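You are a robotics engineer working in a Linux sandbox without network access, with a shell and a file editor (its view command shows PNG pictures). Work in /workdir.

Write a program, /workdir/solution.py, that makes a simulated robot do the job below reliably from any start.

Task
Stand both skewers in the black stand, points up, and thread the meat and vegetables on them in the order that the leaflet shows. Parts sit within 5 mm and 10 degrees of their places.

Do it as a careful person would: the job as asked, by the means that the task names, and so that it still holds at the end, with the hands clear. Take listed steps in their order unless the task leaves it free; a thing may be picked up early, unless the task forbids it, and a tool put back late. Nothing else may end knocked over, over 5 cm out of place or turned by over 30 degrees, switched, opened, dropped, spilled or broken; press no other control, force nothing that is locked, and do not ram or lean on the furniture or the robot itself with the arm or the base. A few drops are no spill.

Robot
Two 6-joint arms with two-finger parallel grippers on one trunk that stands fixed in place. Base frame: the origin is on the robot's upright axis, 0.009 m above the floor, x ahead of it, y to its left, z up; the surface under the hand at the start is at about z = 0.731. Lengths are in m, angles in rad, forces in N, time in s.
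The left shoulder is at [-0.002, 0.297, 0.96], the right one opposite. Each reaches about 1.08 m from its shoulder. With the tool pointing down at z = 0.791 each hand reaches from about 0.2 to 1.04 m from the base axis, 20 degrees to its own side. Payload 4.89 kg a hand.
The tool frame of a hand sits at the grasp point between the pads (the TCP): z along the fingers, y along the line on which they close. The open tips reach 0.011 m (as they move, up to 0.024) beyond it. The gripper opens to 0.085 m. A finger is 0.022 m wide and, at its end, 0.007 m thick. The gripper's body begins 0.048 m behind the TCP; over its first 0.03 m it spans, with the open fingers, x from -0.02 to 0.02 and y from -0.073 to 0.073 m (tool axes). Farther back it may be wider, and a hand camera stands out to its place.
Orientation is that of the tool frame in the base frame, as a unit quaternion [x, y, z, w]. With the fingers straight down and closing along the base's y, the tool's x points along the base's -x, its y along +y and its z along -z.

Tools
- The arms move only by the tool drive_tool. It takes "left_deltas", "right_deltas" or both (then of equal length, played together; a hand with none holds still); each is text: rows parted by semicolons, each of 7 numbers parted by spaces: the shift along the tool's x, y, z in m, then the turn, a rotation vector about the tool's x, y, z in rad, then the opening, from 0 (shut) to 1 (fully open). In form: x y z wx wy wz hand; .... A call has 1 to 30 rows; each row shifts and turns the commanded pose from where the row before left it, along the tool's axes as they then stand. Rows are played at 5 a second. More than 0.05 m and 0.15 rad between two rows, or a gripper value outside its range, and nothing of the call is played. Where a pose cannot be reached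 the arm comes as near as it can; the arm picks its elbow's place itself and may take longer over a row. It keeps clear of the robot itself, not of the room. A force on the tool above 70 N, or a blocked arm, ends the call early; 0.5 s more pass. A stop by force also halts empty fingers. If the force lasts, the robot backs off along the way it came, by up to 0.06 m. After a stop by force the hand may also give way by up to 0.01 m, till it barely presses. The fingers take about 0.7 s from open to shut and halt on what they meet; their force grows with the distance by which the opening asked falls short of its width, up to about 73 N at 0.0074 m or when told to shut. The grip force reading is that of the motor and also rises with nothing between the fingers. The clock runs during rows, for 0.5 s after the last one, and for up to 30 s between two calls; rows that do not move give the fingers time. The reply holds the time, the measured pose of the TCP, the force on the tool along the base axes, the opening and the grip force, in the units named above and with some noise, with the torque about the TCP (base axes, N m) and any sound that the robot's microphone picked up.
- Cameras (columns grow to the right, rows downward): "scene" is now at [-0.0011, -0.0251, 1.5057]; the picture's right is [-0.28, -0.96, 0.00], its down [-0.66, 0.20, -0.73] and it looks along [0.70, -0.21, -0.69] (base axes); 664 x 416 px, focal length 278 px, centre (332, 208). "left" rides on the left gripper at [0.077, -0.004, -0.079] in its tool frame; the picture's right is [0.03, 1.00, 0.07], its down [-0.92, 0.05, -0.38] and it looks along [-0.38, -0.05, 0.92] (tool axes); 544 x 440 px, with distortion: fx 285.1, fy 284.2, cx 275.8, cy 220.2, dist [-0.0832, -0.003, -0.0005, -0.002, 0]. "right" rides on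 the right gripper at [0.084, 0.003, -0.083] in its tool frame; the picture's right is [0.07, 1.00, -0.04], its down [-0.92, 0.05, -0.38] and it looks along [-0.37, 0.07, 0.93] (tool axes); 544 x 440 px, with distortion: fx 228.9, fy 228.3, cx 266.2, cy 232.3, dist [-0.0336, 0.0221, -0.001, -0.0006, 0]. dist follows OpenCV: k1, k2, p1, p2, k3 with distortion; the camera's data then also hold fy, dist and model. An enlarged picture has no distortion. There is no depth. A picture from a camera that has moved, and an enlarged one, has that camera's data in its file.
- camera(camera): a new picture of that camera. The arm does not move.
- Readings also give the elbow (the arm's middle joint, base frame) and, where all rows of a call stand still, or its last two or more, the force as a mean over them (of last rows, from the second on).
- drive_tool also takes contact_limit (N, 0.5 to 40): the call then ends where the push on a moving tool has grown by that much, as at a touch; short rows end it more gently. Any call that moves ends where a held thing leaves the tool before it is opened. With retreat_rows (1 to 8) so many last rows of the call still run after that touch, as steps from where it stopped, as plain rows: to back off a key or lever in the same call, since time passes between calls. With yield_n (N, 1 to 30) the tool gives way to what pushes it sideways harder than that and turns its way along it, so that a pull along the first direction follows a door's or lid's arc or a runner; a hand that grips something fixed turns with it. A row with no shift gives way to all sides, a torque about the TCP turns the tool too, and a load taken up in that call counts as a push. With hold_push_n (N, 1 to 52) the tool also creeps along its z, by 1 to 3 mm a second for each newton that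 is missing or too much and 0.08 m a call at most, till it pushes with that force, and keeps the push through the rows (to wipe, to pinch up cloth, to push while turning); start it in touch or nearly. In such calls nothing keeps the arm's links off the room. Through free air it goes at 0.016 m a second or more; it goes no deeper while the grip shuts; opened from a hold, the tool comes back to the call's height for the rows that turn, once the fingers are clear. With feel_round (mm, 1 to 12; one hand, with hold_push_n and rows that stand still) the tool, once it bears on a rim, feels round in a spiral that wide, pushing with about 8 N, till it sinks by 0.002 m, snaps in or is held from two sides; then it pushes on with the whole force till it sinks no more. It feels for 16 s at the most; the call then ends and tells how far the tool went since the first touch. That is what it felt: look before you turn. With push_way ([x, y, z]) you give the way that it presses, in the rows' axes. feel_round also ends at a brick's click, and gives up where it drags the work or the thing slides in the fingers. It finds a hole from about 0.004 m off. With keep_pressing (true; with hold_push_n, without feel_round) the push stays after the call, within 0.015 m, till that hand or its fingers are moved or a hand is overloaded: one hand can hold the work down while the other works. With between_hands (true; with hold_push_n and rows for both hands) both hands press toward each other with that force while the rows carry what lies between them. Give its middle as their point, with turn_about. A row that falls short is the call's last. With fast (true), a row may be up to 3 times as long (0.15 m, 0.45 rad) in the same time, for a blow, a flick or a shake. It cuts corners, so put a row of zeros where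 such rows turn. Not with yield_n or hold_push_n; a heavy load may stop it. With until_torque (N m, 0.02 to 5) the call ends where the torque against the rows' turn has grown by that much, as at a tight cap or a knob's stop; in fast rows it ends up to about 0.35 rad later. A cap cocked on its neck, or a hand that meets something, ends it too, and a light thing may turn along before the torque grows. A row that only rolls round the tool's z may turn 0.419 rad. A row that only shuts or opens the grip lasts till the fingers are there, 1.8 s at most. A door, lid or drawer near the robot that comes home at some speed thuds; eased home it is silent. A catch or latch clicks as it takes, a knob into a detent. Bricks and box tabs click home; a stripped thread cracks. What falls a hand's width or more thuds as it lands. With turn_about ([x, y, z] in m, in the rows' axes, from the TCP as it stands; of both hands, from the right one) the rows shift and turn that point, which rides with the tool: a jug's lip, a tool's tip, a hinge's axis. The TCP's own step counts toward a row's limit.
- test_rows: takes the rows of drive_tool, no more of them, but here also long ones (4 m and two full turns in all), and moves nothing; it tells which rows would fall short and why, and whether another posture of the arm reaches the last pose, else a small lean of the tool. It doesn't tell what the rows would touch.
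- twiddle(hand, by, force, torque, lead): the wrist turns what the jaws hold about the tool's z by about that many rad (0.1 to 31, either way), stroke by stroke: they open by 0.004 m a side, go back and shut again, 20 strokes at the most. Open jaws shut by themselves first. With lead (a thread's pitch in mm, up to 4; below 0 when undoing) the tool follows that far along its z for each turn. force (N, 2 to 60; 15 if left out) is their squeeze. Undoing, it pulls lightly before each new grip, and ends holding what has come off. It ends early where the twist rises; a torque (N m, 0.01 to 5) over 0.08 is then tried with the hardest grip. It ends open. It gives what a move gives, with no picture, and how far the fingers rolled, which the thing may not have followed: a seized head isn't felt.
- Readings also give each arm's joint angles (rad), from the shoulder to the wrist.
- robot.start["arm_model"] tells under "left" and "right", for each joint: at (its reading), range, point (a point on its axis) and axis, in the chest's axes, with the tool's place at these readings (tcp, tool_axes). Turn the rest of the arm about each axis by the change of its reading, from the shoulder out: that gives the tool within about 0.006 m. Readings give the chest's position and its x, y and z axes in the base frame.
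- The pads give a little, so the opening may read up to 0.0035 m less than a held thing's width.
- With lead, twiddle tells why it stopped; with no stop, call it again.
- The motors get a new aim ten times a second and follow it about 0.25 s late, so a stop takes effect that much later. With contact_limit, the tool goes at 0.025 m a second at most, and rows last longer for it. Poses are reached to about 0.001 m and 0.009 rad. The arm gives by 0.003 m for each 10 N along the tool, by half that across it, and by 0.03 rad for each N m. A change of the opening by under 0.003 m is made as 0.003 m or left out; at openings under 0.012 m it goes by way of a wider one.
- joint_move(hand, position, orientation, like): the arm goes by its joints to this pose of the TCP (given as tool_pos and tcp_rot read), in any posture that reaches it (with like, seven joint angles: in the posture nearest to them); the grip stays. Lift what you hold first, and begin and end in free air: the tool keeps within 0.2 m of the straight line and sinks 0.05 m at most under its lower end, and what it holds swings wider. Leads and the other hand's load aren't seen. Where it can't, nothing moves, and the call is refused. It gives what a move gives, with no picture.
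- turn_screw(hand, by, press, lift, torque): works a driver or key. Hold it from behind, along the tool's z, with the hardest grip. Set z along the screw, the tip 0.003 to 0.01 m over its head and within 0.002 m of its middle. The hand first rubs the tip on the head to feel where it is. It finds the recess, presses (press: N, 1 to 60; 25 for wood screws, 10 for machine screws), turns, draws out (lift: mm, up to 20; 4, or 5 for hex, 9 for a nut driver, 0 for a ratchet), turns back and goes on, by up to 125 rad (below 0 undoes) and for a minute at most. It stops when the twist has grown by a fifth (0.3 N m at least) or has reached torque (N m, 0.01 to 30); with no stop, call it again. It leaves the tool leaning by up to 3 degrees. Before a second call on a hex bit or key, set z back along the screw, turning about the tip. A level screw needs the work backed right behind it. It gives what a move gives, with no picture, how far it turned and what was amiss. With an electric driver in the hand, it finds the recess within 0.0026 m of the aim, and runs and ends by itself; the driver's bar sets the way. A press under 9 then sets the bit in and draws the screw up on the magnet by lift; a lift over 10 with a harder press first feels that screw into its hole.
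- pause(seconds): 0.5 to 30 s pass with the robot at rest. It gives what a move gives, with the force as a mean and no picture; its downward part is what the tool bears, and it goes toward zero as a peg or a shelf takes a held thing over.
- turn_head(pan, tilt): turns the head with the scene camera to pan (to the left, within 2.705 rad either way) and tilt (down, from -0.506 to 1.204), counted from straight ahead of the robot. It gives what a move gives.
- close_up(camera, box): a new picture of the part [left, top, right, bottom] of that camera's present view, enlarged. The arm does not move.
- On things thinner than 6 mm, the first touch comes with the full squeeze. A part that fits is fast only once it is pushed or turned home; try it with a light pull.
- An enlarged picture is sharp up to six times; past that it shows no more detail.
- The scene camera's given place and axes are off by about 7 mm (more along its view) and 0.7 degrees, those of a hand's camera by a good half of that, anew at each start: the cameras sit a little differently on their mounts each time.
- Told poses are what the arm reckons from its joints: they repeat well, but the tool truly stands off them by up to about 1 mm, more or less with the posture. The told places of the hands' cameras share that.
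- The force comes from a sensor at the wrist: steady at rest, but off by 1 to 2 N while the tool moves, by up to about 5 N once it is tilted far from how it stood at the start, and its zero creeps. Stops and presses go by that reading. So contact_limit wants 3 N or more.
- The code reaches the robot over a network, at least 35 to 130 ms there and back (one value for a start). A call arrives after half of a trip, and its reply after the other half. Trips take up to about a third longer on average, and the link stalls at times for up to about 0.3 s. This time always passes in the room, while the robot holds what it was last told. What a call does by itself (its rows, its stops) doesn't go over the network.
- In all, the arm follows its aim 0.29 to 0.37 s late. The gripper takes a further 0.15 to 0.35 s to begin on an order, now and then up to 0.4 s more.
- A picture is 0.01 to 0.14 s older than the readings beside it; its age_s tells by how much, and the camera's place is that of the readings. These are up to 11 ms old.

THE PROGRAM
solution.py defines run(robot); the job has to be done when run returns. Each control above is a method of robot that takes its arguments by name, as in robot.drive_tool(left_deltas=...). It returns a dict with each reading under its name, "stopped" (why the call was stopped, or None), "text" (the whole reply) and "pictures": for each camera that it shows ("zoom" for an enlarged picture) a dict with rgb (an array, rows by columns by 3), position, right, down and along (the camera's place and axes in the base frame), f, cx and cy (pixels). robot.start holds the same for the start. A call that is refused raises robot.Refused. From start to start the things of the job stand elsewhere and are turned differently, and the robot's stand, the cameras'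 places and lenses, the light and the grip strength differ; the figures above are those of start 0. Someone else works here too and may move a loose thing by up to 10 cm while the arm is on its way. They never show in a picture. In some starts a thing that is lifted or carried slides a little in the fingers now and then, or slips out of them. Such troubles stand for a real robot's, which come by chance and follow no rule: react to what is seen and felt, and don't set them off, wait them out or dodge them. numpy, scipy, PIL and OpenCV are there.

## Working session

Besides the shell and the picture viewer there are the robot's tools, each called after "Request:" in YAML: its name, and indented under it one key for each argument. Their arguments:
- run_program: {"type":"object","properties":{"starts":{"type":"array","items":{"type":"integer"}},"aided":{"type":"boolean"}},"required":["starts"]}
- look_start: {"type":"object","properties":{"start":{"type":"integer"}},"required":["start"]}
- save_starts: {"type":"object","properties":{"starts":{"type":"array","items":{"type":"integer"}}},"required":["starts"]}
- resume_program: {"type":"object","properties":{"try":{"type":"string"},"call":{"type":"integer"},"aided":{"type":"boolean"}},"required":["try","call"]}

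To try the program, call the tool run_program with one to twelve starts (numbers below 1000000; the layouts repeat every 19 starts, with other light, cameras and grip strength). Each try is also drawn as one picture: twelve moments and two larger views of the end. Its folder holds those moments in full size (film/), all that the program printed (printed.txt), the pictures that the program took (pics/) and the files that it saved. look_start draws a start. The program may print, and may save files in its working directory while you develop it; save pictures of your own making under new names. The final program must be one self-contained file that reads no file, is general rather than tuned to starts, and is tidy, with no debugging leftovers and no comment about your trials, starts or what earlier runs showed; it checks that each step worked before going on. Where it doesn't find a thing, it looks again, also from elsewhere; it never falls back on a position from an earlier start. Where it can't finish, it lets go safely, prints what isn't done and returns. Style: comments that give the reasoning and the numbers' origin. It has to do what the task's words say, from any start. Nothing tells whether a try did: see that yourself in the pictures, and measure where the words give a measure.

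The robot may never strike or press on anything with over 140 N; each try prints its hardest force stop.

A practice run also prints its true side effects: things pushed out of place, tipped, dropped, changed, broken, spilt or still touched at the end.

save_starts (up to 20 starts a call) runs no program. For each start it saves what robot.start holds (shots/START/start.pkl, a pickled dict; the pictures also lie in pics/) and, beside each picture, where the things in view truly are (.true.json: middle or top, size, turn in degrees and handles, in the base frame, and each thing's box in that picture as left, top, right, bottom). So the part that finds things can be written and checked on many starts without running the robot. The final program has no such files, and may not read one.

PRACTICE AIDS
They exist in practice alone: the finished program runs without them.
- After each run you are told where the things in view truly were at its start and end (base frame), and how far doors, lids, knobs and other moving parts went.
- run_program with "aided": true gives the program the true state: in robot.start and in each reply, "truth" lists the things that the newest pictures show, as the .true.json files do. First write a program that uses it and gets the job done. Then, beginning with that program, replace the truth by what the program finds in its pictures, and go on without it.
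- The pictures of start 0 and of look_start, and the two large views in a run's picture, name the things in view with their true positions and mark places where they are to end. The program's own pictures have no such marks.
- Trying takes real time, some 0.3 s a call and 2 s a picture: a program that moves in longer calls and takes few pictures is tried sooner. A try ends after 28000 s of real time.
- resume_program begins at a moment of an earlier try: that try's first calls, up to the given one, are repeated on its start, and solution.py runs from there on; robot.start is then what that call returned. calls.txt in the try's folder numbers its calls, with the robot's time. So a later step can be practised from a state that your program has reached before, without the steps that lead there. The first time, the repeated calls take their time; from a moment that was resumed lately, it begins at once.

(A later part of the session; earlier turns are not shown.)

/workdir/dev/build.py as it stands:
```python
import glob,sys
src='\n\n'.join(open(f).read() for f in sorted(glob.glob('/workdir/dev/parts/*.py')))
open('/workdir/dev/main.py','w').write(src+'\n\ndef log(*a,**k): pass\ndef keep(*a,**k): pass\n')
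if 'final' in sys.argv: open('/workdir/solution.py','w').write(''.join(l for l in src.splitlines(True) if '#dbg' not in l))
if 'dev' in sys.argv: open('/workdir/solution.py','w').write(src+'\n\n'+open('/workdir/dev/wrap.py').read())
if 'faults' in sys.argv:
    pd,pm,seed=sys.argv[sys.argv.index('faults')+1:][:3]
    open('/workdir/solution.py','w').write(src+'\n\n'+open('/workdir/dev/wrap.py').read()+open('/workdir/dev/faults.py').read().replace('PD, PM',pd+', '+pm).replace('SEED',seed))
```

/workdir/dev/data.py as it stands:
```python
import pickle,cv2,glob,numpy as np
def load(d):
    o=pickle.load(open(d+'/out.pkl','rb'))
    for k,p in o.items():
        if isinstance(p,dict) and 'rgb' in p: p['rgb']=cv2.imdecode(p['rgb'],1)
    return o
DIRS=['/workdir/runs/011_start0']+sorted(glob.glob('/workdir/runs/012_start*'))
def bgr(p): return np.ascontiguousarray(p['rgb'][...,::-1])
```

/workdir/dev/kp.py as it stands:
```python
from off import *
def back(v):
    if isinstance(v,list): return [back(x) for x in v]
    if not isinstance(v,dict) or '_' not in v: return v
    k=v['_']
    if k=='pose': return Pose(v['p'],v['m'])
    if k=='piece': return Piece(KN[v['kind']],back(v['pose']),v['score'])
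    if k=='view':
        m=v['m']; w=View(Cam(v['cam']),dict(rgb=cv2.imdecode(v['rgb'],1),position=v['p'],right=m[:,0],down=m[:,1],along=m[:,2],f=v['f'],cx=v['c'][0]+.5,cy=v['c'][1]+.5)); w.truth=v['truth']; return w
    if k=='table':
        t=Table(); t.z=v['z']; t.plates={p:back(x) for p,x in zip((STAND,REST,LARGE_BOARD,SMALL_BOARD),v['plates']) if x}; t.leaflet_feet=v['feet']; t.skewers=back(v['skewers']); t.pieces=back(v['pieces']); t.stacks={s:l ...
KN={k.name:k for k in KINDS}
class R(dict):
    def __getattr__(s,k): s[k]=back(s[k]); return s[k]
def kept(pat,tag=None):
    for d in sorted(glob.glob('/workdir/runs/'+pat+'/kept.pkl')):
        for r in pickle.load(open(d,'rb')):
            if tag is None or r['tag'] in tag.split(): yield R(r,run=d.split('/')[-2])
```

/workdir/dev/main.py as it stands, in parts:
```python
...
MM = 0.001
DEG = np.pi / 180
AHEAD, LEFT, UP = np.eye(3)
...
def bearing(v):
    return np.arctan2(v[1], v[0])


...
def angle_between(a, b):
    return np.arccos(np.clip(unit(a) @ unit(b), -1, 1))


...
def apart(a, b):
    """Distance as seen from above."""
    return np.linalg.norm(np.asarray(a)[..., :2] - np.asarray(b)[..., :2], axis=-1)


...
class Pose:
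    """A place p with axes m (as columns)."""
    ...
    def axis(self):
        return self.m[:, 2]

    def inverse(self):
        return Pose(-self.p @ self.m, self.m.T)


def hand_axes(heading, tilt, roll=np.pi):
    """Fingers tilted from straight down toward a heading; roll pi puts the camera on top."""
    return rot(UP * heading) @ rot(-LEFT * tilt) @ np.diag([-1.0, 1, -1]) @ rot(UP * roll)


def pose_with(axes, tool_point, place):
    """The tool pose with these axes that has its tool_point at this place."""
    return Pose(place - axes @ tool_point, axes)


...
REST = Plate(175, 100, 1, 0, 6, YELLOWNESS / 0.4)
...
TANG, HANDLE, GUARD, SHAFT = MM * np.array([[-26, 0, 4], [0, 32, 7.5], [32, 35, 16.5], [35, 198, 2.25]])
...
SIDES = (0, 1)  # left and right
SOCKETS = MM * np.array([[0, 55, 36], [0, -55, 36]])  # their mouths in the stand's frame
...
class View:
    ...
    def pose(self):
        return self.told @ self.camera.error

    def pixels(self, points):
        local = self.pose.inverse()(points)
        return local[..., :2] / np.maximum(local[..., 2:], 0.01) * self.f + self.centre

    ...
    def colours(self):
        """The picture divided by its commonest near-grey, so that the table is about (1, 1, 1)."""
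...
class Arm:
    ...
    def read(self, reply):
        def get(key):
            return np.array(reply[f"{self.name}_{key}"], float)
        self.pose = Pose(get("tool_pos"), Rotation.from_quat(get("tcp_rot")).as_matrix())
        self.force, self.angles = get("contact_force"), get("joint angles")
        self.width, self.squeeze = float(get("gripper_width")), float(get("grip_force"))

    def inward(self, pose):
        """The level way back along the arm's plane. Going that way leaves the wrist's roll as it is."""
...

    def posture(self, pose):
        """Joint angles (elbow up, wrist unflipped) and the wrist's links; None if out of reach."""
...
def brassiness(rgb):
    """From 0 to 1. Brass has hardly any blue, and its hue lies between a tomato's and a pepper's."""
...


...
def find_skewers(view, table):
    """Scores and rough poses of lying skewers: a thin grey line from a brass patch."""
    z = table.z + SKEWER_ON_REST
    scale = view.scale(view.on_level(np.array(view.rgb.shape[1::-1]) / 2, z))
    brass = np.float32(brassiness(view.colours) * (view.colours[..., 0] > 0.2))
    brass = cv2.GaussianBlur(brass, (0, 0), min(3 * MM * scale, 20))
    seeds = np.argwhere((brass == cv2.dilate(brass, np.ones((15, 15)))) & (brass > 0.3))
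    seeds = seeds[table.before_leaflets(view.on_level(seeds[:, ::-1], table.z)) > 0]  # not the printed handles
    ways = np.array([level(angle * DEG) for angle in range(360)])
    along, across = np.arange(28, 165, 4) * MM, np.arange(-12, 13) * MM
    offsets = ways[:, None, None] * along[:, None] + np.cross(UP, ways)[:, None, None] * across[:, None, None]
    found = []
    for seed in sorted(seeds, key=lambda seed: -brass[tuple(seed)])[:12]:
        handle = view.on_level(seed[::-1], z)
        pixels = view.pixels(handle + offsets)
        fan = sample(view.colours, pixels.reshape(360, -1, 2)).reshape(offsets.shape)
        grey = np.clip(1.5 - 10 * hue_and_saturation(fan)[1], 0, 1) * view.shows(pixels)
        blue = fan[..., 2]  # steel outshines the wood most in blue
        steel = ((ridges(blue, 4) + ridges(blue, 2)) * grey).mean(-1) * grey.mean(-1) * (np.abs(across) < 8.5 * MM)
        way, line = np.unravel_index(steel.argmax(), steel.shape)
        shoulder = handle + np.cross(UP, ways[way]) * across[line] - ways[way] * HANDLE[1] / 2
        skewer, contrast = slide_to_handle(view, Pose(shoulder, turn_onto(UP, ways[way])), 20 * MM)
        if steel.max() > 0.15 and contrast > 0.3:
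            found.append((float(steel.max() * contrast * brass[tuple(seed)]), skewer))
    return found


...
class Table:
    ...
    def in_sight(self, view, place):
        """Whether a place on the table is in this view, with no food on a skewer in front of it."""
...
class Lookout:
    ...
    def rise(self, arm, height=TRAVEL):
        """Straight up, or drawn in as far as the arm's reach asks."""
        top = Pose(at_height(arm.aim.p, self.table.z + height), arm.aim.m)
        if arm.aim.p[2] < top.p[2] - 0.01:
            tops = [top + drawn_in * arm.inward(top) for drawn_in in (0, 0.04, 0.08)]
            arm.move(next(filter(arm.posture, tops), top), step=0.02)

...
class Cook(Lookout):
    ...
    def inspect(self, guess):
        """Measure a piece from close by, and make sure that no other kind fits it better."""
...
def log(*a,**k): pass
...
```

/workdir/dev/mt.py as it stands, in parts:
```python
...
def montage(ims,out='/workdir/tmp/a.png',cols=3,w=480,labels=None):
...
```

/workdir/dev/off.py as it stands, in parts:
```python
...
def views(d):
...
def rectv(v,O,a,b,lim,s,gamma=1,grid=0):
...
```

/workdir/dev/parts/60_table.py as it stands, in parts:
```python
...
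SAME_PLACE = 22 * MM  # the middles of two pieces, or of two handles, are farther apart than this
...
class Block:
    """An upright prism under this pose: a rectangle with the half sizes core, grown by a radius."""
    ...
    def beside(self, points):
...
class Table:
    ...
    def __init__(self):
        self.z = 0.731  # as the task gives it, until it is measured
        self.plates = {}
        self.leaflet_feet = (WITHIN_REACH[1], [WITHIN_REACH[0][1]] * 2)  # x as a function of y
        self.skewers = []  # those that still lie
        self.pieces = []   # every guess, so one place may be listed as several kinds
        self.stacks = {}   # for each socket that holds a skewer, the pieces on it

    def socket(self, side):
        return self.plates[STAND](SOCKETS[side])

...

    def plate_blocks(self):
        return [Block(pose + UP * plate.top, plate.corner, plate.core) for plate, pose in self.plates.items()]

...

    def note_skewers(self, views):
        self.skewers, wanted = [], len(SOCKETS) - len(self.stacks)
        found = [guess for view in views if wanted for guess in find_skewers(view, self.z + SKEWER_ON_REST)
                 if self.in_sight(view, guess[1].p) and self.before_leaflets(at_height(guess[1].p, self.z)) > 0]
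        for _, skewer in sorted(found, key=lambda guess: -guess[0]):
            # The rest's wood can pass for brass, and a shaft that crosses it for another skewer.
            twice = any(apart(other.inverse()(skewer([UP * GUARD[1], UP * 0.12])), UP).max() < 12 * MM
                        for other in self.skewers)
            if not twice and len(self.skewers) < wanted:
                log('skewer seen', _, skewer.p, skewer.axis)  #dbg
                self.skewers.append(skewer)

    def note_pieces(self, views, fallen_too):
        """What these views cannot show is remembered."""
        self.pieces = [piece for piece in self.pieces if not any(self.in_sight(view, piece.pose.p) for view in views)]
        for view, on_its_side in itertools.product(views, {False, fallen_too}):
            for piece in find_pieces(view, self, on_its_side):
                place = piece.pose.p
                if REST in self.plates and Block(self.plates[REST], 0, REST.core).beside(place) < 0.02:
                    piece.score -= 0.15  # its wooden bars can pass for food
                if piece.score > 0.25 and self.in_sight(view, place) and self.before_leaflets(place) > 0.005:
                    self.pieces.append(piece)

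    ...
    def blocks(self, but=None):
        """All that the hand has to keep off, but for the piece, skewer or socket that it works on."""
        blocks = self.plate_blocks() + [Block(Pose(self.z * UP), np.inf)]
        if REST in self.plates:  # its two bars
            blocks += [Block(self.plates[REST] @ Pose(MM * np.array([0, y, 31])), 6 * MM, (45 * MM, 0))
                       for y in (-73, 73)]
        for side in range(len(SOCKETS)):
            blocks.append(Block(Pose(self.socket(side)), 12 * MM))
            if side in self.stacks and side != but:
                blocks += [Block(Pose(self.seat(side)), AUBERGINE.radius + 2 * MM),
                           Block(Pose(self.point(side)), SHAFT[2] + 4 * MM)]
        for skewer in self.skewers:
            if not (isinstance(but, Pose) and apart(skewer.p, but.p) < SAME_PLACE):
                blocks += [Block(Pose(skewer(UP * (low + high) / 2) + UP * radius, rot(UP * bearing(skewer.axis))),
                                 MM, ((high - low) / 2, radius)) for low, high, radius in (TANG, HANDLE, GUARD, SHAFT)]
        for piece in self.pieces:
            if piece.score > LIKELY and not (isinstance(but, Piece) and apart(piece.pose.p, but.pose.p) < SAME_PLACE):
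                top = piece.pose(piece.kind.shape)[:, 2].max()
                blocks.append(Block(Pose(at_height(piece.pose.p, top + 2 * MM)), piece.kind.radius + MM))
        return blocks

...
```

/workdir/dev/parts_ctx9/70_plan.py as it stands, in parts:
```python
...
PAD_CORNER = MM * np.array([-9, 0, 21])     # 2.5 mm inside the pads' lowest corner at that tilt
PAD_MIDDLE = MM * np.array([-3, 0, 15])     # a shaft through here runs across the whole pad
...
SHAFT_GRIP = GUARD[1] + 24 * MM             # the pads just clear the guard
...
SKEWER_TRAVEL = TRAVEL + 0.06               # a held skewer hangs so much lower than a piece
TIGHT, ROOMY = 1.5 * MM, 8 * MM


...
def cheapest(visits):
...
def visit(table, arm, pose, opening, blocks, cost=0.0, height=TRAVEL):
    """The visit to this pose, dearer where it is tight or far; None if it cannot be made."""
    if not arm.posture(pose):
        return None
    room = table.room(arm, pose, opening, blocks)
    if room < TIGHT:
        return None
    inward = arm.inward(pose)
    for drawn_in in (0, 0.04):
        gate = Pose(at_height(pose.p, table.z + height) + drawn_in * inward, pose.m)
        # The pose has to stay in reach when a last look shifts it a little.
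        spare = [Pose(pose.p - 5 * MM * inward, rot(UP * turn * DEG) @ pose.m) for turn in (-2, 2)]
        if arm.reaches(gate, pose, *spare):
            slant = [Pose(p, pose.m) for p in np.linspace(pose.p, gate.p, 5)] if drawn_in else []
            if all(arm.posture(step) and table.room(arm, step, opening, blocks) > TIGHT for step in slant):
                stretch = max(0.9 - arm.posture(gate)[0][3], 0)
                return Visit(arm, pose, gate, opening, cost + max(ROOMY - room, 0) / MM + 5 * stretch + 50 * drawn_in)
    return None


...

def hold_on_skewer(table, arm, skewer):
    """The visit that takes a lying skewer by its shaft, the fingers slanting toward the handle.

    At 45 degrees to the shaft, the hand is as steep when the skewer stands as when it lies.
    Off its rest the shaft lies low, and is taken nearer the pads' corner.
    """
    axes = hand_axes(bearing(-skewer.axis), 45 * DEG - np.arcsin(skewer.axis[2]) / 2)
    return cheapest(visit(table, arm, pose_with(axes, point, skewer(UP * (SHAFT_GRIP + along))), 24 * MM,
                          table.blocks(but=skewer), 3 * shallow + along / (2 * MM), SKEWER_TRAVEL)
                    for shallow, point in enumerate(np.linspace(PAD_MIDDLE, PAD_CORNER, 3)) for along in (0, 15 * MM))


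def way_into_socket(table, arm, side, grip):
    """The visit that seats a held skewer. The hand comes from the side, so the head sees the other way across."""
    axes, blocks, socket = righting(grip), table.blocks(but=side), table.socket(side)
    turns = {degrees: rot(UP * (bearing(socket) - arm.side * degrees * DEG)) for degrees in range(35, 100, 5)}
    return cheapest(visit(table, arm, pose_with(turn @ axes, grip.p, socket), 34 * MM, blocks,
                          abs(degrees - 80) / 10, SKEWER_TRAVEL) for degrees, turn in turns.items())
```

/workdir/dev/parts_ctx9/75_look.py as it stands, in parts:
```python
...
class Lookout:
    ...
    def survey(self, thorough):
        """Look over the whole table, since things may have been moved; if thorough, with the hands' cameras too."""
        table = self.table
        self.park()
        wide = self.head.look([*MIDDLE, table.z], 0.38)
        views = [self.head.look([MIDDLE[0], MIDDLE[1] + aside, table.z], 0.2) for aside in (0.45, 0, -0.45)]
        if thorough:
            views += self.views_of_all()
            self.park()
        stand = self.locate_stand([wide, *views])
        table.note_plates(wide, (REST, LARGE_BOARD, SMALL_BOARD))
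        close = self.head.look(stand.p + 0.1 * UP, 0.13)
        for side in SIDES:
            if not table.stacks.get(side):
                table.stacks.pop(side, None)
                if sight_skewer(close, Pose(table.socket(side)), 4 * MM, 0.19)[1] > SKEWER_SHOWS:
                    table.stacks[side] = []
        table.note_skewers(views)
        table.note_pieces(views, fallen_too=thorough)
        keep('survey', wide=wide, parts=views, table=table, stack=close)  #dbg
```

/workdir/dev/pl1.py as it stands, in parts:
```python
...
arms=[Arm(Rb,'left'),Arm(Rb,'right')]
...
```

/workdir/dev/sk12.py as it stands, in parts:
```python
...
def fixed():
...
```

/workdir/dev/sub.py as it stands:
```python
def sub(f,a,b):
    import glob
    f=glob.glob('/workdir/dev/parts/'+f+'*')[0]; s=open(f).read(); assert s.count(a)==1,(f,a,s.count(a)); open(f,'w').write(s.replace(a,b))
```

```bash
cd /workdir/dev && head -20 pl1.py && sed -i "s/t.note_loose_things(\(.*\))/t.note_pieces(\1,False)/" pl1.py && time python sk12.py
```

```text
from off import *
from data import DIRS
class Rb: start=pickle.load(open('/workdir/shots/0/start.pkl','rb'))
arms=[Arm(Rb,'left'),Arm(Rb,'right')]
def world(d,trace=True):
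    V,cams,T=cviews(d); t=Table(); t.z=tz(T)
    if d in NEW and trace: t.trace_leaflets(matched_features([v for k,v in V.items() if '_cal' in k or k in('cards','tile1')]))
    for n,P in (('stand',STAND),('rest',REST),('vegetable',LARGE_BOARD),('meat',SMALL_BOARD)):
        for x in T:
            if n in x['name']: t.plates[P]=Pose(at_height(x['centre'],t.z),rot(UP*((x['yaw'])%180-90)*DEG))
    P=find_plate(V['tile1'],STAND,t.z)[0][0]; cams['scene'].error.p-=(P.p-t.plates[STAND].p)@V['tile1'].told.m
    t.note_loose_things([V['tile%d'%i] for i in range(3)])
    return V,T,t
if __name__=='__main__':
  for d in DIRS+NEW:
    V,T,t=world(d); t0=time.time(); s=d[-7:]+' sk%d'%len(t.skewers)
    for side in (0,1):
        best=[]
        for sk in t.skewers:
          for a in arms:
art0 2 0.96/5 0.72/5 0.11/384 | art1 2 0.81/1 0.72/1 | rt11 2 0.74/3 0.63/2 0.14/328 | rt16 2 0.72/4 0.53/4 | rt18 2 0.71/8 0.65/10 0.18/382 | art3 2 0.59/2 0.54/2 0.14/519 | art4 2 0.57/1 0.55/0 0.15/380 | art5 2 0.91/1 0.88/3 0.15/381 | art8 2 0.97/3 0.95/4 0.14/347 | rt10 2 0.99/1 0.64/1 0.16/483 | rt12 2 0.68/2 0.66/1 0.23/308 | rt13 2 0.89/1 0.82/2 0.07/358 | rt14 2 0.80/1 0.74/1 0.04/28 | rt15 2 1.03/2 1.03/3 0.23/356 | rt17 2 0.79/1 0.61/1 0.14/515 | rt28 2 1.09/0 0.88/0 0.12/106 | art6 2 0.80/2 0.80/2 0.12/478 | art7 2 0.95/3 0.81/2 0.03/86 | t106 2 0.96/1 0.88/1 | t200 2 0.82/4 | t201 2 0.78/1 0.42/1 | t202 2 0.83/2 0.81/2 0.05/650 | t203 2 1.00/1 0.91/1 | t204 2 0.86/1 0.84/1 | t205 2 0.90/3 0.69/3 | t106 2 0.94/1 0.87/2 | t201 2 0.74/0 0.55/0 | t300 2 0.81/1 0.66/1 | t301 2 0.65/1 0.56/1 | t302 2 0.96/1 0.72/1 | t303 2 0.69/0 0.68/2 0.03/85 | t304 2 0.96/1 0.91/1 | t305 2 1.11/2 1.03/2 0.06/103 | t307 2 1.01/1 1.00/1 | t308 2 0.89/3 0.72/3 0.06/93 | t309 2 0.79/3 0.66/4 | t310 2 0.96/1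 0.86/1 0.08/22 | t311 2 1.05/2 0.96/2 0.07/199 | t313 2 0.75/3 0.71/3 0.10/104 | t106 2 0.98/2 0.92/1 | t302 2 0.92/1 0.72/1 | t306 2 0.98/3 0.98/3 | t312 2 1.01/2 0.88/1 0.05/368 | t313 2 0.81/4 0.75/4 0.10/104 | t314 2 0.81/1 0.45/0 | t315 2 0.65/2 0.59/2 | t316 2 1.00/1 0.86/2 | t317 2 1.07/1 1.06/2 | t318 2 0.67/2 0.62/1 0.03/29 | t320 2 0.67/1 0.63/2 | t328 2 0.62/2 0.58/3 | t106 2 0.95/1 0.91/1 | t203 2 1.01/0 0.94/1 | t302 2 0.92/1 0.67/1 0.03/118 | t303 2 0.69/0 0.65/1 | t311 2 1.07/1 0.89/3 0.04/196 | t318 2 0.68/1 0.64/1 | t401 2 0.95/2 0.82/1 0.03/99 | t402 2 0.64/1 0.44/1 | t403 2 0.80/1 0.76/2 | t404 2 0.96/3 0.94/2 | t405 2 0.80/3 0.63/3 0.04/21 | t406 2 0.94/3 0.84/3 | t407 2 1.21/3 1.06/3 | t408 2 0.85/1 0.83/1 0.09/102 | t409 2 0.96/1 0.72/1 | t410 2 0.73/2 0.69/1 | t411 2 0.45/1 | t412 2 1.07/4 1.07/3 0.05/169 | t413 2 0.79/1 0.63/1 0.05/28 | t414 2 0.97/2 0.74/1 | D407 2 1.18/2@1 0.88/1@12 0.07/56@13 | D407 1 0.86/2@12 0.38/112@9 | D407 1 0.87/2@12 0.37/113@9 | D408 1 0.29/73 0.10/233 | D408 1 0.28/5@9 0.27/73@1 | D413 2 0.67/1 0.12/21 0.05/28 | D413 2 0.52/12@1 0.27/20@15 0.15/197@13 | D413 1 0.33/153@1 0.26/21@15 | D413 1 0.35/153@1 0.29/21@15 | D414 2 0.84/2 0.18/22 | D414 1 0.23/11@13 0.10/138@10 | D414 1 0.22/11@13 0.09/137@10 | D309 1 0.73/3@1 0.35/328@1 | 
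real	1m41.110s
user	1m39.970s
sys	0m3.807s
```

```bash
cd /workdir/dev && cat > sk13.py <<'E'
from sk12 import *
import inspect
src=inspect.getsource(find_skewers).replace("        if steel.max() >","        DBG.append((seed,brass[tuple(seed)],steel.max(),contrast,skewer))\n        if steel.max() >")
DBG=[]; exec(src)
ims=[];L=[];want=sys.argv[1:]
for n,V,T,X in fixed():
    if n[-4:] in want:
        want.remove(n[-4:]); DBG.clear(); v=V[0 if n=='D413' else 1]; find_skewers(v,T); im=cv2.resize(B(v),None,fx=2,fy=2,interpolation=cv2.INTER_CUBIC)
        print(n)
        for j,(seed,b,s,c,k) in enumerate(DBG):
            print('  ',j,'%.2f %.2f %.2f %.0f'%(b,s,c,min(apart(k(UP*.086),x) for x in X)/MM),end=';'); cv2.putText(im,str(j),tuple((seed[::-1]*2).tolist()),0,.5,(255,0,0),1)
        print(); u=(2*v.pixels(np.mean(list(X),0))).astype(int).clip(250); ims.append(im[u[1]-200:u[1]+200,u[0]-250:u[0]+250]); L.append(n)
montage(ims,cols=3,w=500,labels=L)
E
python sk13.py t200 t411 D408 D413 D414
```

```text
028_start200
   0 0.65 0.38 -0.01 27;   1 0.60 0.33 0.05 13;   2 0.60 1.41 0.97 4;   3 0.54 0.51 0.00 113;   4 0.53 0.36 0.00 119;   5 0.52 0.16 -0.05 36;   6 0.47 0.27 0.00 94;   7 0.46 0.30 0.00 103;   8 0.45 0.26 0.22 39;   9 0.44 0.26 0.12 48;   10 0.44 0.24 -0.02 28;   11 0.40 0.23 -0.01 54;
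040_start411
   0 0.70 0.30 0.07 18;   1 0.62 0.79 0.91 1;   2 0.60 0.91 0.35 3;   3 0.51 0.17 0.00 105;   4 0.50 0.22 0.00 107;   5 0.47 0.60 -0.40 30;   6 0.45 0.05 0.93 154;   7 0.42 0.20 0.02 89;   8 0.41 0.12 -0.03 81;   9 0.41 0.21 0.06 45;   10 0.41 0.25 -0.01 30;   11 0.40 0.23 -0.02 42;
D408
   0 0.67 0.75 0.57 73;   1 0.53 0.53 0.12 12;   2 0.43 0.08 -0.01 241;   3 0.43 0.35 0.02 236;   4 0.42 0.18 0.21 295;   5 0.42 0.16 0.38 243;   6 0.42 0.18 0.11 220;   7 0.40 0.08 0.09 316;   8 0.35 0.26 -0.00 228;   9 0.35 0.19 0.04 192;   10 0.34 0.08 0.63 318;   11 0.34 0.19 -0.01 208;
D413
   0 0.60 0.47 0.96 0;   1 0.59 0.58 0.94 1;   2 0.50 0.34 0.69 21;   3 0.47 0.10 0.00 168;   4 0.46 0.08 0.00 171;   5 0.43 0.07 -0.10 118;   6 0.41 0.41 0.03 165;   7 0.41 0.08 0.18 149;   8 0.41 0.09 0.74 35;   9 0.40 0.14 0.02 52;   10 0.40 0.11 -0.02 67;   11 0.40 0.16 -0.00 64;
D414
   0 0.66 1.43 0.88 2;   1 0.57 0.35 0.76 9;   2 0.52 0.13 -0.04 33;   3 0.52 0.17 0.04 125;   4 0.51 0.07 -0.04 41;   5 0.50 0.10 0.02 90;   6 0.49 0.20 -0.02 134;   7 0.48 0.06 -0.04 32;   8 0.46 0.19 -0.00 102;   9 0.44 0.03 0.05 186;   10 0.40 0.11 0.01 56;   11 0.39 0.09 -0.02 55;
```

View /workdir/tmp/a.png

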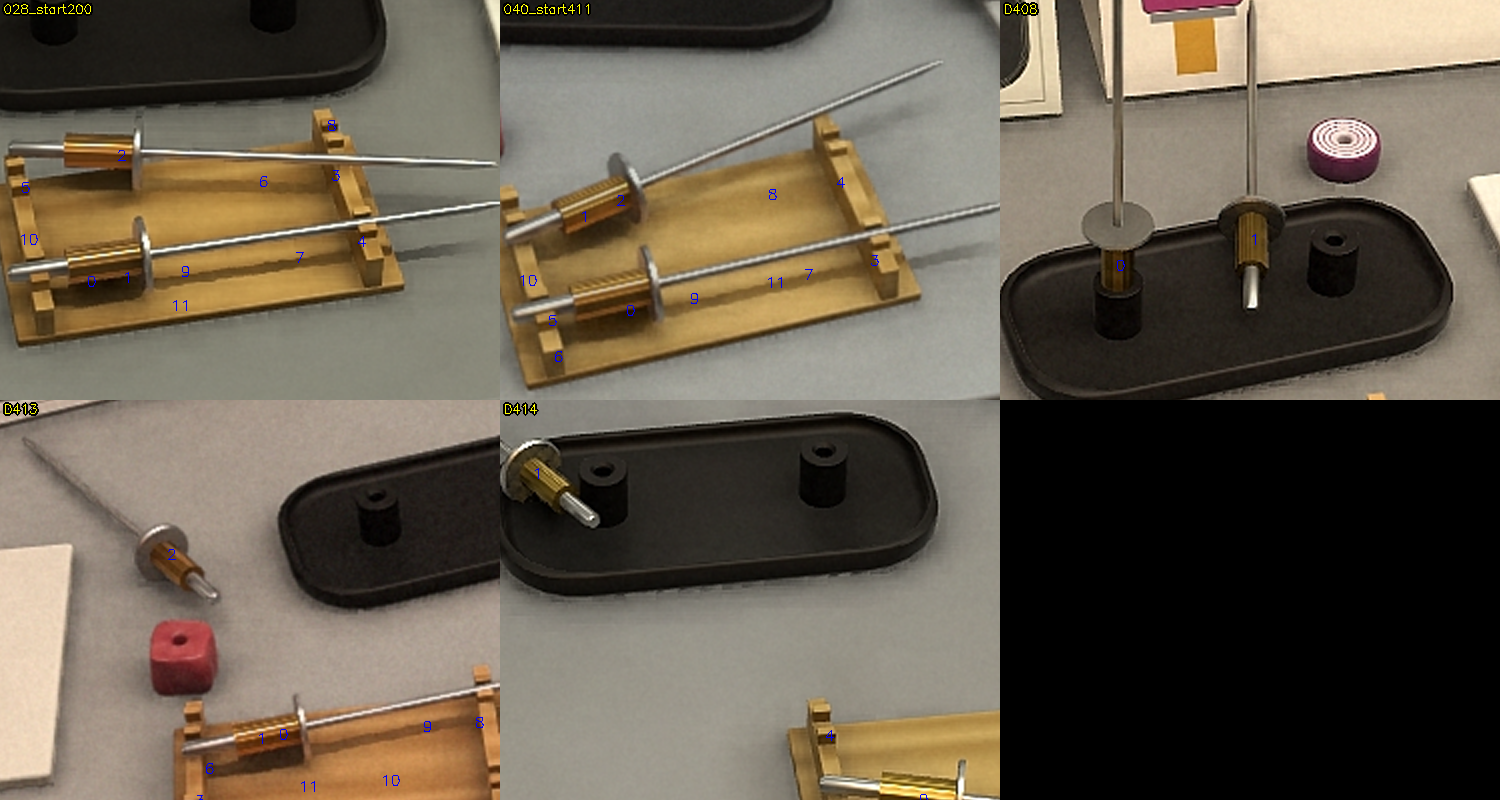

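```bash
cd /workdir/dev && python - <<'E'
from sub import sub
sub('50','''    brass = np.float32(brassiness(view.colours) * (view.colours[..., 0] > 0.2))
''','''    brass = np.float32(brassiness(view.colours) * np.minimum(2 * view.colours[..., 0], 1))  # shaded wood is darker
''')
sub('50','''(brass > 0.3))''','''(brass > 0.25))''')
sub('50','''    handle = brass[:, (run > 0) & (run < 16 * MM)].mean(1)  # the guard may hide its upper half
    tang = brass[:, run < 0].mean(1)
    shaft = brass[:, run > GUARD[1]].reshape(len(slides), -1, 16).mean(2).max(1)  # its yellowest 16 mm
''','''    handle = brass[:, (run > 0) & (run < 16 * MM)].mean(1)  # the guard may hide 16 mm to either side
    tang = brass[:, run < 0].mean(1)
    shaft = brass[:, run > GUARD[1] + 16 * MM].reshape(len(slides), -1, 16).mean(2).max(1)  # its yellowest 16 mm
''')
sub('50','''        if steel.max() > 0.15 and contrast > 0.3:''','''        if steel.max() > 0.15 and contrast > 0.3 and table.in_sight(view, handle, HANDLE[2]):''')
sub('60','''    def in_sight(self, view, place):
        """Whether a place on the table is in this view, with no food on a skewer in front of it."""''','''    def in_sight(self, view, place, gap=0.032):
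        """Whether a place on the table is in this view, and shows at least this far beside the standing skewers."""''')
sub('60','''.min() < 0.032 * view''','''.min() < gap * view''')
E
python build.py; python sk12.py
```

```text
art0 2 0.96/5 0.77/5 0.11/384 | art1 2 0.77/1 0.72/1 | rt11 2 0.63/2 0.38/3 0.14/328 | rt16 2 0.67/4 0.64/5 0.03/59 | rt18 2 0.71/8 0.64/10 0.18/382 | art3 2 0.64/2 0.60/2 0.14/519 | art4 2 0.56/1 0.56/0 0.15/380 | art5 2 0.91/1 0.80/3 0.15/381 | art8 2 0.97/3 0.97/3 0.14/347 | rt10 2 0.98/1 0.64/1 0.16/483 | rt12 2 0.66/2 0.66/1 0.23/308 | rt13 2 0.88/1 0.82/2 0.07/358 | rt14 2 0.78/1 0.76/0 0.04/28 | rt15 2 1.08/3 1.03/2 0.23/356 | rt17 2 0.75/1 0.61/1 0.14/515 | rt28 2 1.06/1 0.87/0 0.10/431 | art6 2 0.80/2 0.80/2 0.12/478 | art7 2 0.82/2 0.80/2 0.06/86 | t106 2 0.96/1 0.86/1 | t200 2 0.85/4 0.77/4 | t201 2 0.66/1 0.49/1 | t202 2 0.82/2 0.77/2 | t203 2 1.00/1 0.91/1 | t204 2 0.86/1 0.69/1 | t205 2 0.88/3 0.69/3 | t106 2 0.93/2 0.89/1 0.02/58 | t201 2 0.66/1 0.54/0 | t300 2 0.80/1 0.66/1 | t301 2 0.67/1 0.66/1 0.03/61 | t302 2 0.94/1 0.71/1 | t303 2 0.69/0 0.68/2 0.03/82 | t304 2 0.91/1 0.89/1 0.02/85 | t305 2 1.12/2 1.03/2 | t307 2 1.00/1 0.92/1 | t308 2 0.89/3 0.72/3 0.04/84 | t309 2 0.76/3 0.66/4 | t310 2 0.96/1 0.86/1 0.11/199 | t311 2 0.95/3 0.93/2 0.08/198 | t313 2 0.75/3 0.70/3 0.11/104 | t106 2 0.95/2 0.89/1 0.02/59 | t302 2 0.92/1 0.72/1 | t306 2 0.97/3 0.94/3 | t312 2 0.97/2 0.91/1 0.08/369 | t313 2 0.81/4 0.75/4 0.10/104 | t314 2 0.81/1 0.45/0 | t315 2 0.76/1 0.58/2 | t316 2 0.99/1 0.84/2 | t317 2 1.08/2 1.06/1 0.03/151 | t318 2 0.65/2 0.60/2 0.03/29 | t320 2 0.73/1 0.57/2 | t328 2 0.61/2 0.58/3 | t106 2 0.94/1 0.83/1 | t203 2 1.01/0 0.94/1 | t302 2 0.93/1 0.69/1 0.04/118 | t303 2 0.67/0 0.65/1 0.03/80 | t311 2 0.98/1 0.88/3 0.06/196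 | t318 2 0.64/1 0.64/1 0.03/76 | t401 2 0.87/2 0.82/1 | t402 2 0.73/1 0.64/1 | t403 2 0.81/1 0.76/2 0.05/294 | t404 2 0.96/3 0.94/2 | t405 2 0.75/3 0.63/3 0.04/21 | t406 2 0.89/3 0.84/3 | t407 2 1.12/2 1.05/3 0.03/471 | t408 2 0.85/1 0.81/1 0.12/102 | t409 2 0.89/1 0.72/1 | t410 2 0.74/2 0.66/1 | t411 2 0.49/2 0.44/1 | t412 2 1.07/3 0.97/3 0.05/169 | t413 2 0.65/1 0.62/1 0.04/75 | t414 2 0.95/2 0.74/1 | D407 2 1.21/3@1 0.90/2@12 0.05/66@14 | D407 1 0.84/2@12 0.05/104@10 | D407 1 0.82/2@12 0.05/66@14 | D408 1 0.21/12 0.12/233 | D408 1 0.35/4@9 0.19/250@8 | D413 2 0.70/1 0.15/25 | D413 2 0.57/12@1 0.22/17@16 0.15/197@13 | D413 1 0.23/11@14 0.07/284@14 | D413 1 0.24/17@16 0.06/304@14 | D414 2 0.91/2 0.17/9 | D414 1 0.21/114@14 0.10/138@10 | D414 1 0.22/11@13 0.19/114@14 | D309 1 0.73/3@1 0.09/127@7 | 
```

```bash
cd /workdir/dev && grep -a -B4 'fingers met' ../runs/040_start412/log.txt | cut -c1-220 | head -24; cat tr5.py; grep -a -c 'fingers met' ../runs/03[5-9]*/log.txt ../runs/040*/log.txt | grep -v ':0'
```

```text
1382.5 ! SETBACK thread_next (1) the aubergine has slipped from the fingers 
1389.9 stand by scene 0.789 [ 0.432 -1.197  0.   ] | err [ 1.  -1.  -0.3] tilt 0
1401.8 inspect aubergine 0.774 aubergine 0.693 [ 0.012 -0.07   0.997] | err [-0.6  0.4 -1.1] tilt 0
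1407.8 last look right 2.96 75 0.754 [-0.505 -0.616  0.   ] | err [-1.1 -0.2 -0.3] tilt 0
1412.4 ! SETBACK thread_next (1) the fingers met something beside the aubergine 
1489.2 stand by scene 0.789 [ 0.002 -0.103  0.   ] | err [ 1.  -1.1 -0.3] tilt 0
1507.4 inspect aubergine 0.767 aubergine 0.72 [ 0.016 -0.062  0.998] | err [-0.6  0.1 -0.1] tilt 0
1513.7 last look right 2.96 75 0.761 [-0.529 -0.285  0.   ] | err [-1.1 -0.2 -0.3] tilt 0
1518.1 ! SETBACK thread_next (1) the fingers met something beside the aubergine 
--
1611.3 ! SETBACK thread_next (1) no aubergine is where one seemed to be 
1684.9 stand by scene 0.784 [-0.005  0.137  0.   ] | err [ 1.1 -1.  -0.3] tilt 0
1703.4 inspect aubergine 0.851 aubergine 0.699 [ 0.014 -0.069  0.998] | err [-0.7  0.3 -0.5] tilt 0
1709.8 last look right 2.96 75 0.76 [-0.207 -0.633  0.   ] | err [-0.9 -0.3 -0.3] tilt 0
1714.2 ! SETBACK thread_next (1) the fingers met something beside the aubergine 
--
1898.0 ! SETBACK thread_next (1) no aubergine is where one seemed to be 
1971.9 stand by scene 0.785 [ 0.006 -0.019  0.   ] | err [ 1.1 -1.  -0.3] tilt 0
1990.0 inspect aubergine 0.772 aubergine 0.715 [ 0.006 -0.057  0.998] | err [-0.4  0.1 -1. ] tilt 0
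1996.3 last look right 2.96 75 0.752 [-0.726 -0.202  0.   ] | err [-1.1 -0.1 -0.3] tilt 0
2000.7 ! SETBACK thread_next (1) the fingers met something beside the aubergine 
import pickle,sys,numpy as np
from scipy.spatial.transform import Rotation as Ro
np.set_printoptions(precision=1,suppress=True)
run,t0,t1,arm,name=sys.argv[1:6]
for r in pickle.load(open('../runs/'+run+'/trace.pkl','rb')):
    if float(t0)<=r['t']<=float(t1) and arm+'_tool_pos' in r:
        p=np.array(r[arm+'_tool_pos']); m=Ro.from_quat(r[arm+'_tcp_rot']).as_matrix()
        c=sorted([t for t in r.get('truth') or [] if name in t['name']],key=lambda t:np.linalg.norm(t['centre']-p))
        print(r['t'],r['call'],(p*1000).round(),'w',r[arm+'_gripper_width'],'F',r[arm+'_grip_force'],r[arm+'_contact_force'],((c[0]['centre']-p)@m*1000,c[0]['tilt']) if c else '',r['stopped'] or '')
../runs/040_start412/log.txt:4
```

```bash
cd /workdir/dev && python tr5.py 040_start412 1407 1414 right aubergine | cut -c1-330; python - <<'E'
from kp import *
from pl1 import arms
r=next(r for r in kept('040*412','survey') if r['t']>1385); T=r.table
tr=[x for x in pickle.load(open('../runs/040_start412/trace.pkl','rb')) if 1411<x['t']<1413][-1]
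P=Pose(np.array(tr['right_tool_pos']),Rotation.from_quat(tr['right_tcp_rot']).as_matrix())
print(P.p,P.axis,tr['right_elbow'],tr['right_joint angles'],tr['right_torque'])
a=arms[1]; print(np.array(a.posture(P)[1])); print([(t['name'][:12],t['centre'],t['yaw']) for t in tr['truth']]); print({k:(v.p,bearing(v.m[:,0])/DEG) for k,v in zip('SRLM',T.plates.values())},T.z)
E
```

```text
1407.8 drive_tool [ 768. -188.  811.] w 0.0599 F 0.2 [-1.2, -1.2, -0.7] (array([-41.3,   0.2,  47.7]), 0) 
1408.8 drive_tool [ 766. -188.  801.] w 0.0599 F 0.1 [-0.6, -1.1, -1.3] (array([-33.1,   1.3,  41.6]), 0) 
1412.4 drive_tool [ 766. -189.  764.] w 0.0599 F 0.2 [-1.8, -1.5, -1.6] (array([-4.4,  1.1, 18.4]), 0) stopped in row 14 (right hand): the force on the tool changed by as much as was asked; the commanded pose now lies on the row's line, as far along as the tool got
[ 0.77 -0.19  0.76] [ 0.19  0.73 -0.65] [0.386, -0.453, 1.2311] [-0.122, 0.88, 0.0, 1.662, 2.697, 0.724, 1.78] [0.22, -0.2, -0.17]
[[ 0.72 -0.37  0.92]
 [ 0.62 -0.35  0.91]
 [ 0.6  -0.49  0.91]
 [ 0.49 -0.47  1.07]]
[('skewer stand', [0.878, -0.087, 0.754], -101.0), ('steel skewer', [0.889, -0.033, 0.858], 73.0), ('steel skewer', [0.867, -0.141, 0.858], 70.0), ('red onion ro', [0.888, -0.033, 0.815], 111.0), ('lamb cube', [0.89, -0.034, 0.837], 82.0), ('green pepper', [0.89, -0.033, 0.861], 119.0), ('lamb cube', [0.94, 0.351, 0.75], 170.0), ('small tomato', [0.975, -0.281, 0.752], 83.0), ('aubergine ro', [0.867, -0.14, 0.82], -95.0), ('kofte ball', [0.704, 0.136, 0.758], 168.0), ('aubergine ro', [0.77, -0.179, 0.749], 159.0), ('kofte ball', [0.868, -0.142, 0.845], -166.0), ('small tomato', [0.688, -0.279, 0.752], 161.0), ('skewer rest', [0.72, -0.066, 0.751], -85.0), ('vegetable bo', [0.88, -0.376, 0.741], -75.0), ('meat board',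 [0.787, 0.178, 0.741], -107.0)]
{'S': (array([ 0.88, -0.09,  0.74]), np.float64(-11.38783667760764)), 'R': (array([ 0.72, -0.07,  0.74]), np.float64(5.069757566247721)), 'L': (array([ 0.88, -0.38,  0.74]), np.float64(15.621552384259855)), 'M': (array([0.79, 0.18, 0.74]), np.float64(-17.138458861629097))} 0.7357266961804053
```

```bash
cd /workdir/dev && python - <<'E'
from sub import sub
# ---- table
sub('60','''        self.stacks = {}   # for each socket that holds a skewer, the pieces on it
''','''        self.stacks = {}   # for each socket that holds a skewer, the pieces on it
        self.tried = []    # each kind that has been tried for (None for a skewer), and where
        self.failed = []   # poses in which the hand did not get what it came for
''')
sub('60','''    def plate_blocks(self):''','''    def hope(self, kind, place):
        """A factor for a guess's score that falls with each try there, so that other guesses get their turn."""
        return 0.85 ** sum(other is kind and apart(place, there) < SAME_PLACE for other, there in self.tried)

    def failures_like(self, pose):
        return sum(apart(pose.p, other.p) < 12 * MM and angle_between(pose.axis, other.axis) < 12 * DEG
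                   for other in self.failed)

    def by_the_rest(self, place):
        return REST in self.plates and Block(self.plates[REST], 0.02, REST.core).beside(place) < 0

    def plate_blocks(self):''')
s=open('parts/60_table.py').read()
a=s.index('    def note_skewers'); b=s.index('    def note_pieces')
s=s[:a]+'''    def note_skewers(self, views):
        self.skewers, wanted = [], len(SOCKETS) - len(self.stacks)
        found = [guess for view in views if wanted for guess in find_skewers(view, self)]
        for _, skewer in sorted(found, key=lambda guess: -guess[0] * self.hope(None, guess[1].p)):
            # The rest's wood can pass for brass, and a shaft that crosses it for another skewer.
            twice = any(apart(other.inverse()(skewer([UP * GUARD[1], UP * 0.12])), UP).max() < 12 * MM
                        or apart(other.p, skewer.p) < SAME_PLACE for other in self.skewers)
            if not twice and len(self.skewers) < wanted:
                log('skewer seen', _, skewer.p, skewer.axis)  #dbg
                self.skewers.append(skewer)

'''+s[b:]
open('parts/60_table.py','w').write(s)
sub('60','''                if REST in self.plates and Block(self.plates[REST], 0, REST.core).beside(place) < 0.02:
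                    piece.score -= 0.15  # its wooden bars can pass for food
''','''                piece.score -= 0.15 * self.by_the_rest(place)  # its wooden bars can pass for food
''')
sub('60','''        for side in range(len(SOCKETS)):
            blocks.append''','''        for side in SIDES:
            blocks.append''')
# ---- plan
sub('70','''TIGHT, ROOMY = 1.5 * MM, 8 * MM
''','''DRAWN_IN = np.arange(0, 0.21, 0.04)         # up there the arm reaches less far than on the table
TIGHT, ROOMY = 1.5 * MM, 8 * MM
''')
sub('70','''    inward = arm.inward(pose)
    for drawn_in in (0, 0.04):
''','''    inward = arm.inward(pose)
    cost += max(ROOMY - room, 0) / MM + 8 * table.failures_like(pose)
    for drawn_in in DRAWN_IN:
''')
sub('70','''np.linspace(pose.p, gate.p, 5)]''','''np.linspace(pose.p, gate.p, 12)]''')
sub('70','''cost + max(ROOMY - room, 0) / MM + 5 * stretch''','''cost + 5 * stretch''')
s=open('parts/70_plan.py').read()
a=s.index('def hold_on_skewer'); b=s.index('def way_into_socket')
s=s[:a]+'''def hold_on_skewer(table, arm, skewer, slant):
    """The visit that takes a lying skewer by its shaft, the fingers slanting toward the handle.

    With a slant of 45 degrees, the hand is as steep when the skewer stands as when it lies. A smaller one is
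    for tight places; the camera then has to be on the point's side, or it would meet the table at the stand.
    Off its rest the shaft lies low, and is taken nearer the pads' corner.
    """
    roll = np.pi * (slant > 30 * DEG)
    axes = hand_axes(bearing(-skewer.axis), slant - np.arcsin(skewer.axis[2]) / 2, roll)
    points, blocks = np.linspace(PAD_MIDDLE, PAD_CORNER, 3) * [-np.cos(roll), 1, 1], table.blocks(but=skewer)
    return cheapest(visit(table, arm, pose_with(axes, point, skewer(UP * (SHAFT_GRIP + along * MM))), 24 * MM,
                          blocks, 3 * shallow + along / 4 - 20 * slant, SKEWER_TRAVEL)
                    for shallow, point in enumerate(points) for along in range(0, 61, 15))


'''+s[b:]
open('parts/70_plan.py','w').write(s)
sub('75','''for drawn_in in (0, 0.04, 0.08)]''','''for drawn_in in DRAWN_IN]''')
E
python build.py; cat > pl3.py <<'E'
from sk12 import *
from pl1 import arms
for n,V,T,X in fixed():
    if not n.startswith(sys.argv[1]): continue
    T.tried=[];T.failed=[]
    T.note_skewers(V); side=min(set(SIDES)-set(T.stacks)); t0=time.time(); s=''
    for j,sk in enumerate(T.skewers):
        for a in arms:
            for sl in (45,20,0):
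                h=hold_on_skewer(T,a,sk,sl*DEG); w=h and way_into_socket(T,a,side,h.pose.inverse()@sk)
                if h: s+=' [%d %s %d c%.0f in%.0f al%.0f %s]'%(j,a.name[0],sl,h.cost+15.7,apart(h.gate.p,h.pose.p)/MM,sk.inverse()(h.pose.p)[2]/MM,'w%.0f'%w.cost if w else '-')
    print(n,len(V),side,'%.1fs'%(time.time()-t0),s)
E
python pl3.py D; python pl3.py 040
```

```text
D407 17 0 2.5s  [0 l 20 c14 in40 al61 w0] [0 l 0 c18 in0 al56 -] [0 r 45 c-0 in0 al67 w1] [0 r 20 c9 in0 al61 w0] [0 r 0 c16 in0 al56 -] [1 r 45 c16 in80 al97 w0] [1 r 20 c25 in80 al91 w0] [1 r 0 c29 in80 al86 -]
D407 17 1 0.7s  [0 r 45 c20 in80 al112 w0] [0 r 20 c29 in80 al106 w0]
D407 17 1 0.7s  [0 r 45 c20 in80 al112 w0] [0 r 20 c29 in80 al106 w0]
D408 3 1 0.2s  [0 r 0 c20 in40 al56 w9]
D408 17 1 0.5s  [0 r 0 c21 in40 al56 -]
D413 3 0 0.4s  [0 l 20 c15 in80 al61 w1] [0 l 0 c19 in40 al56 -] [0 r 45 c-0 in0 al67 w2] [0 r 20 c10 in0 al61 w0] [0 r 0 c18 in0 al56 -] [1 l 0 c24 in120 al56 -]
D413 17 0 1.1s  [0 l 20 c17 in120 al61 w1] [0 l 0 c20 in40 al56 -] [0 r 45 c1 in0 al67 w2] [0 r 20 c11 in0 al61 w0] [0 r 0 c19 in40 al56 -] [1 l 0 c24 in120 al56 -]
D413 17 1 0.1s  [0 l 0 c24 in120 al56 -]
D413 17 1 0.1s  [0 l 0 c24 in120 al56 -]
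D414 3 0 0.2s  [0 l 0 c24 in120 al56 -] [0 r 45 c-0 in0 al67 w0] [0 r 20 c9 in0 al61 w0] [0 r 0 c16 in0 al56 -]
D414 17 1 0.8s  [0 r 45 c16 in80 al97 w0] [0 r 20 c25 in80 al91 w0] [0 r 0 c41 in80 al116 w5]
D414 17 1 0.0s 
D309 17 1 1.6s  [0 l 45 c7 in80 al67 w6] [0 l 20 c13 in40 al61 -] [0 l 0 c17 in0 al56 -] [0 r 45 c-0 in0 al67 w0] [0 r 20 c9 in0 al61 w0] [0 r 0 c16 in0 al56 -]
040_start407 3 0 0.6s  [0 l 20 c14 in40 al61 w0] [0 l 0 c18 in0 al56 -] [0 r 45 c-0 in0 al67 w1] [0 r 20 c9 in0 al61 w0] [0 r 0 c16 in0 al56 -] [1 l 20 c17 in120 al61 w0] [1 l 0 c20 in40 al56 -] [1 r 45 c-0 in0 al67 w1] [1 r 20 c9 in0 al61 w0] [1 r 0 c17 in0 al56 -]
040_start408 3 0 0.3s  [0 r 45 c-0 in0 al67 w0] [0 r 20 c9 in0 al61 w0] [0 r 0 c16 in0 al56 -] [1 l 0 c23 in120 al56 -] [1 r 45 c-0 in0 al67 w0] [1 r 20 c9 in0 al61 w0] [1 r 0 c16 in0 al56 -]
040_start409 3 0 0.3s  [0 l 0 c22 in80 al56 -] [0 r 45 c-0 in0 al67 w0] [0 r 20 c9 in0 al61 w0] [0 r 0 c16 in0 al56 -] [1 r 45 c-0 in0 al67 w0] [1 r 20 c9 in0 al61 w0] [1 r 0 c17 in0 al56 -]
040_start410 3 0 0.6s  [0 l 20 c15 in80 al61 w0] [0 l 0 c18 in0 al56 -] [0 r 45 c-0 in0 al67 w2] [0 r 20 c9 in0 al61 w0] [0 r 0 c17 in0 al56 -] [1 l 20 c13 in40 al61 w0] [1 l 0 c17 in0 al56 -] [1 r 45 c-0 in0 al67 w2] [1 r 20 c9 in0 al61 w0] [1 r 0 c16 in0 al56 -]
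040_start411 3 0 0.6s  [0 l 20 c15 in80 al61 w1] [0 l 0 c19 in0 al56 -] [0 r 45 c-0 in0 al67 w2] [0 r 20 c9 in0 al61 w0] [0 r 0 c16 in0 al56 -] [1 l 0 c21 in80 al56 -] [1 r 45 c0 in0 al67 w2] [1 r 20 c9 in0 al61 w0] [1 r 0 c17 in0 al56 -]
040_start412 3 0 0.6s  [0 l 20 c15 in80 al61 w1] [0 l 0 c18 in0 al56 -] [0 r 45 c-0 in0 al67 w1] [0 r 20 c9 in0 al61 w0] [0 r 0 c16 in0 al56 -] [1 l 20 c17 in120 al61 w1] [1 l 0 c21 in40 al56 -] [1 r 45 c-0 in0 al67 w1] [1 r 20 c9 in0 al61 w0] [1 r 0 c18 in0 al56 -]
040_start413 3 0 0.6s  [0 l 20 c16 in40 al61 w1] [0 l 0 c21 in0 al71 -] [0 r 45 c-0 in0 al67 w2] [0 r 20 c12 in0 al61 w0] [0 r 0 c20 in0 al71 -] [1 l 20 c15 in80 al61 w1] [1 l 0 c19 in40 al56 -] [1 r 45 c-0 in0 al67 w2] [1 r 20 c9 in0 al61 w0] [1 r 0 c18 in0 al56 -]
040_start414 3 0 0.2s  [0 l 0 c24 in120 al56 -] [0 r 45 c-0 in0 al67 w0] [0 r 20 c9 in0 al61 w0] [0 r 0 c16 in0 al56 -] [1 r 45 c-0 in0 al67 w0] [1 r 20 c9 in0 al61 w0] [1 r 0 c16 in0 al56 -]
```

```bash
cd /workdir/dev && python - <<'E'
from kp import *
A=[]
for d in sorted(glob.glob('../runs/039*')):
    r=next(kept(d.split('/')[-1],'survey')); T=r.table; Rr=T.plates[REST]
    for s in T.skewers: A.append([*(Rr.inverse()(s.p)/MM),*(Rr.inverse()(s(UP*.13))/MM)])
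print(np.array(A).round())
r=next(kept('039*401','take_skewer')); T=next(kept('039*401','survey')).table; Rr=T.plates[REST]
ims=[rectv(r.views[0],Rr.p+UP*.027,-Rr.m[:,1],Rr.m[:,0],(-110,150,-70,70),3,grid=20)]
r=list(kept('039*401','survey'))[3]; ims.append(rectv(r.parts[1],Rr.p+UP*.027,-Rr.m[:,1],Rr.m[:,0],(-110,150,-70,70),3,grid=20))
montage(ims,cols=2,w=780)
E
```

```text
[[ 31.  61.  27.  29. -69.  27.]
 [-31.  62.  27. -30. -68.  27.]
 [-31.  61.  27. -31. -69.  27.]
 [ 29.  61.  27.  29. -69.  27.]
 [-30.  64.  27. -19. -65.  27.]
 [ 29.  61.  27.  29. -69.  27.]
 [-30.  61.  27. -31. -69.  27.]
 [ 31.  61.  27.  30. -69.  27.]
 [-45.  67.  27. -17. -60.  27.]
 [ 42.  57.  27.  28. -73.  27.]
 [-45.  62.  27.  -9. -63.  27.]
 [ 14.  54.  27.  29. -75.  27.]
 [-30.  62.  27. -30. -68.  27.]
 [ 42.  62.  27.  17. -65.  27.]
 [ 28.  62.  27.  29. -68.  27.]
 [-43.  70.  27. -20. -58.  27.]
 [ 30.  62.  27.  29. -68.  27.]
 [-32.  63.  27. -31. -67.  27.]
 [ 30.  62.  27.  29. -68.  27.]
 [-32.  62.  27. -31. -68.  27.]
 [ 43.  63.  27.  39. -67.  27.]
 [-44.  67.  27. -16. -60.  27.]
 [ 42.  58.  27.  29. -72.  27.]]
```

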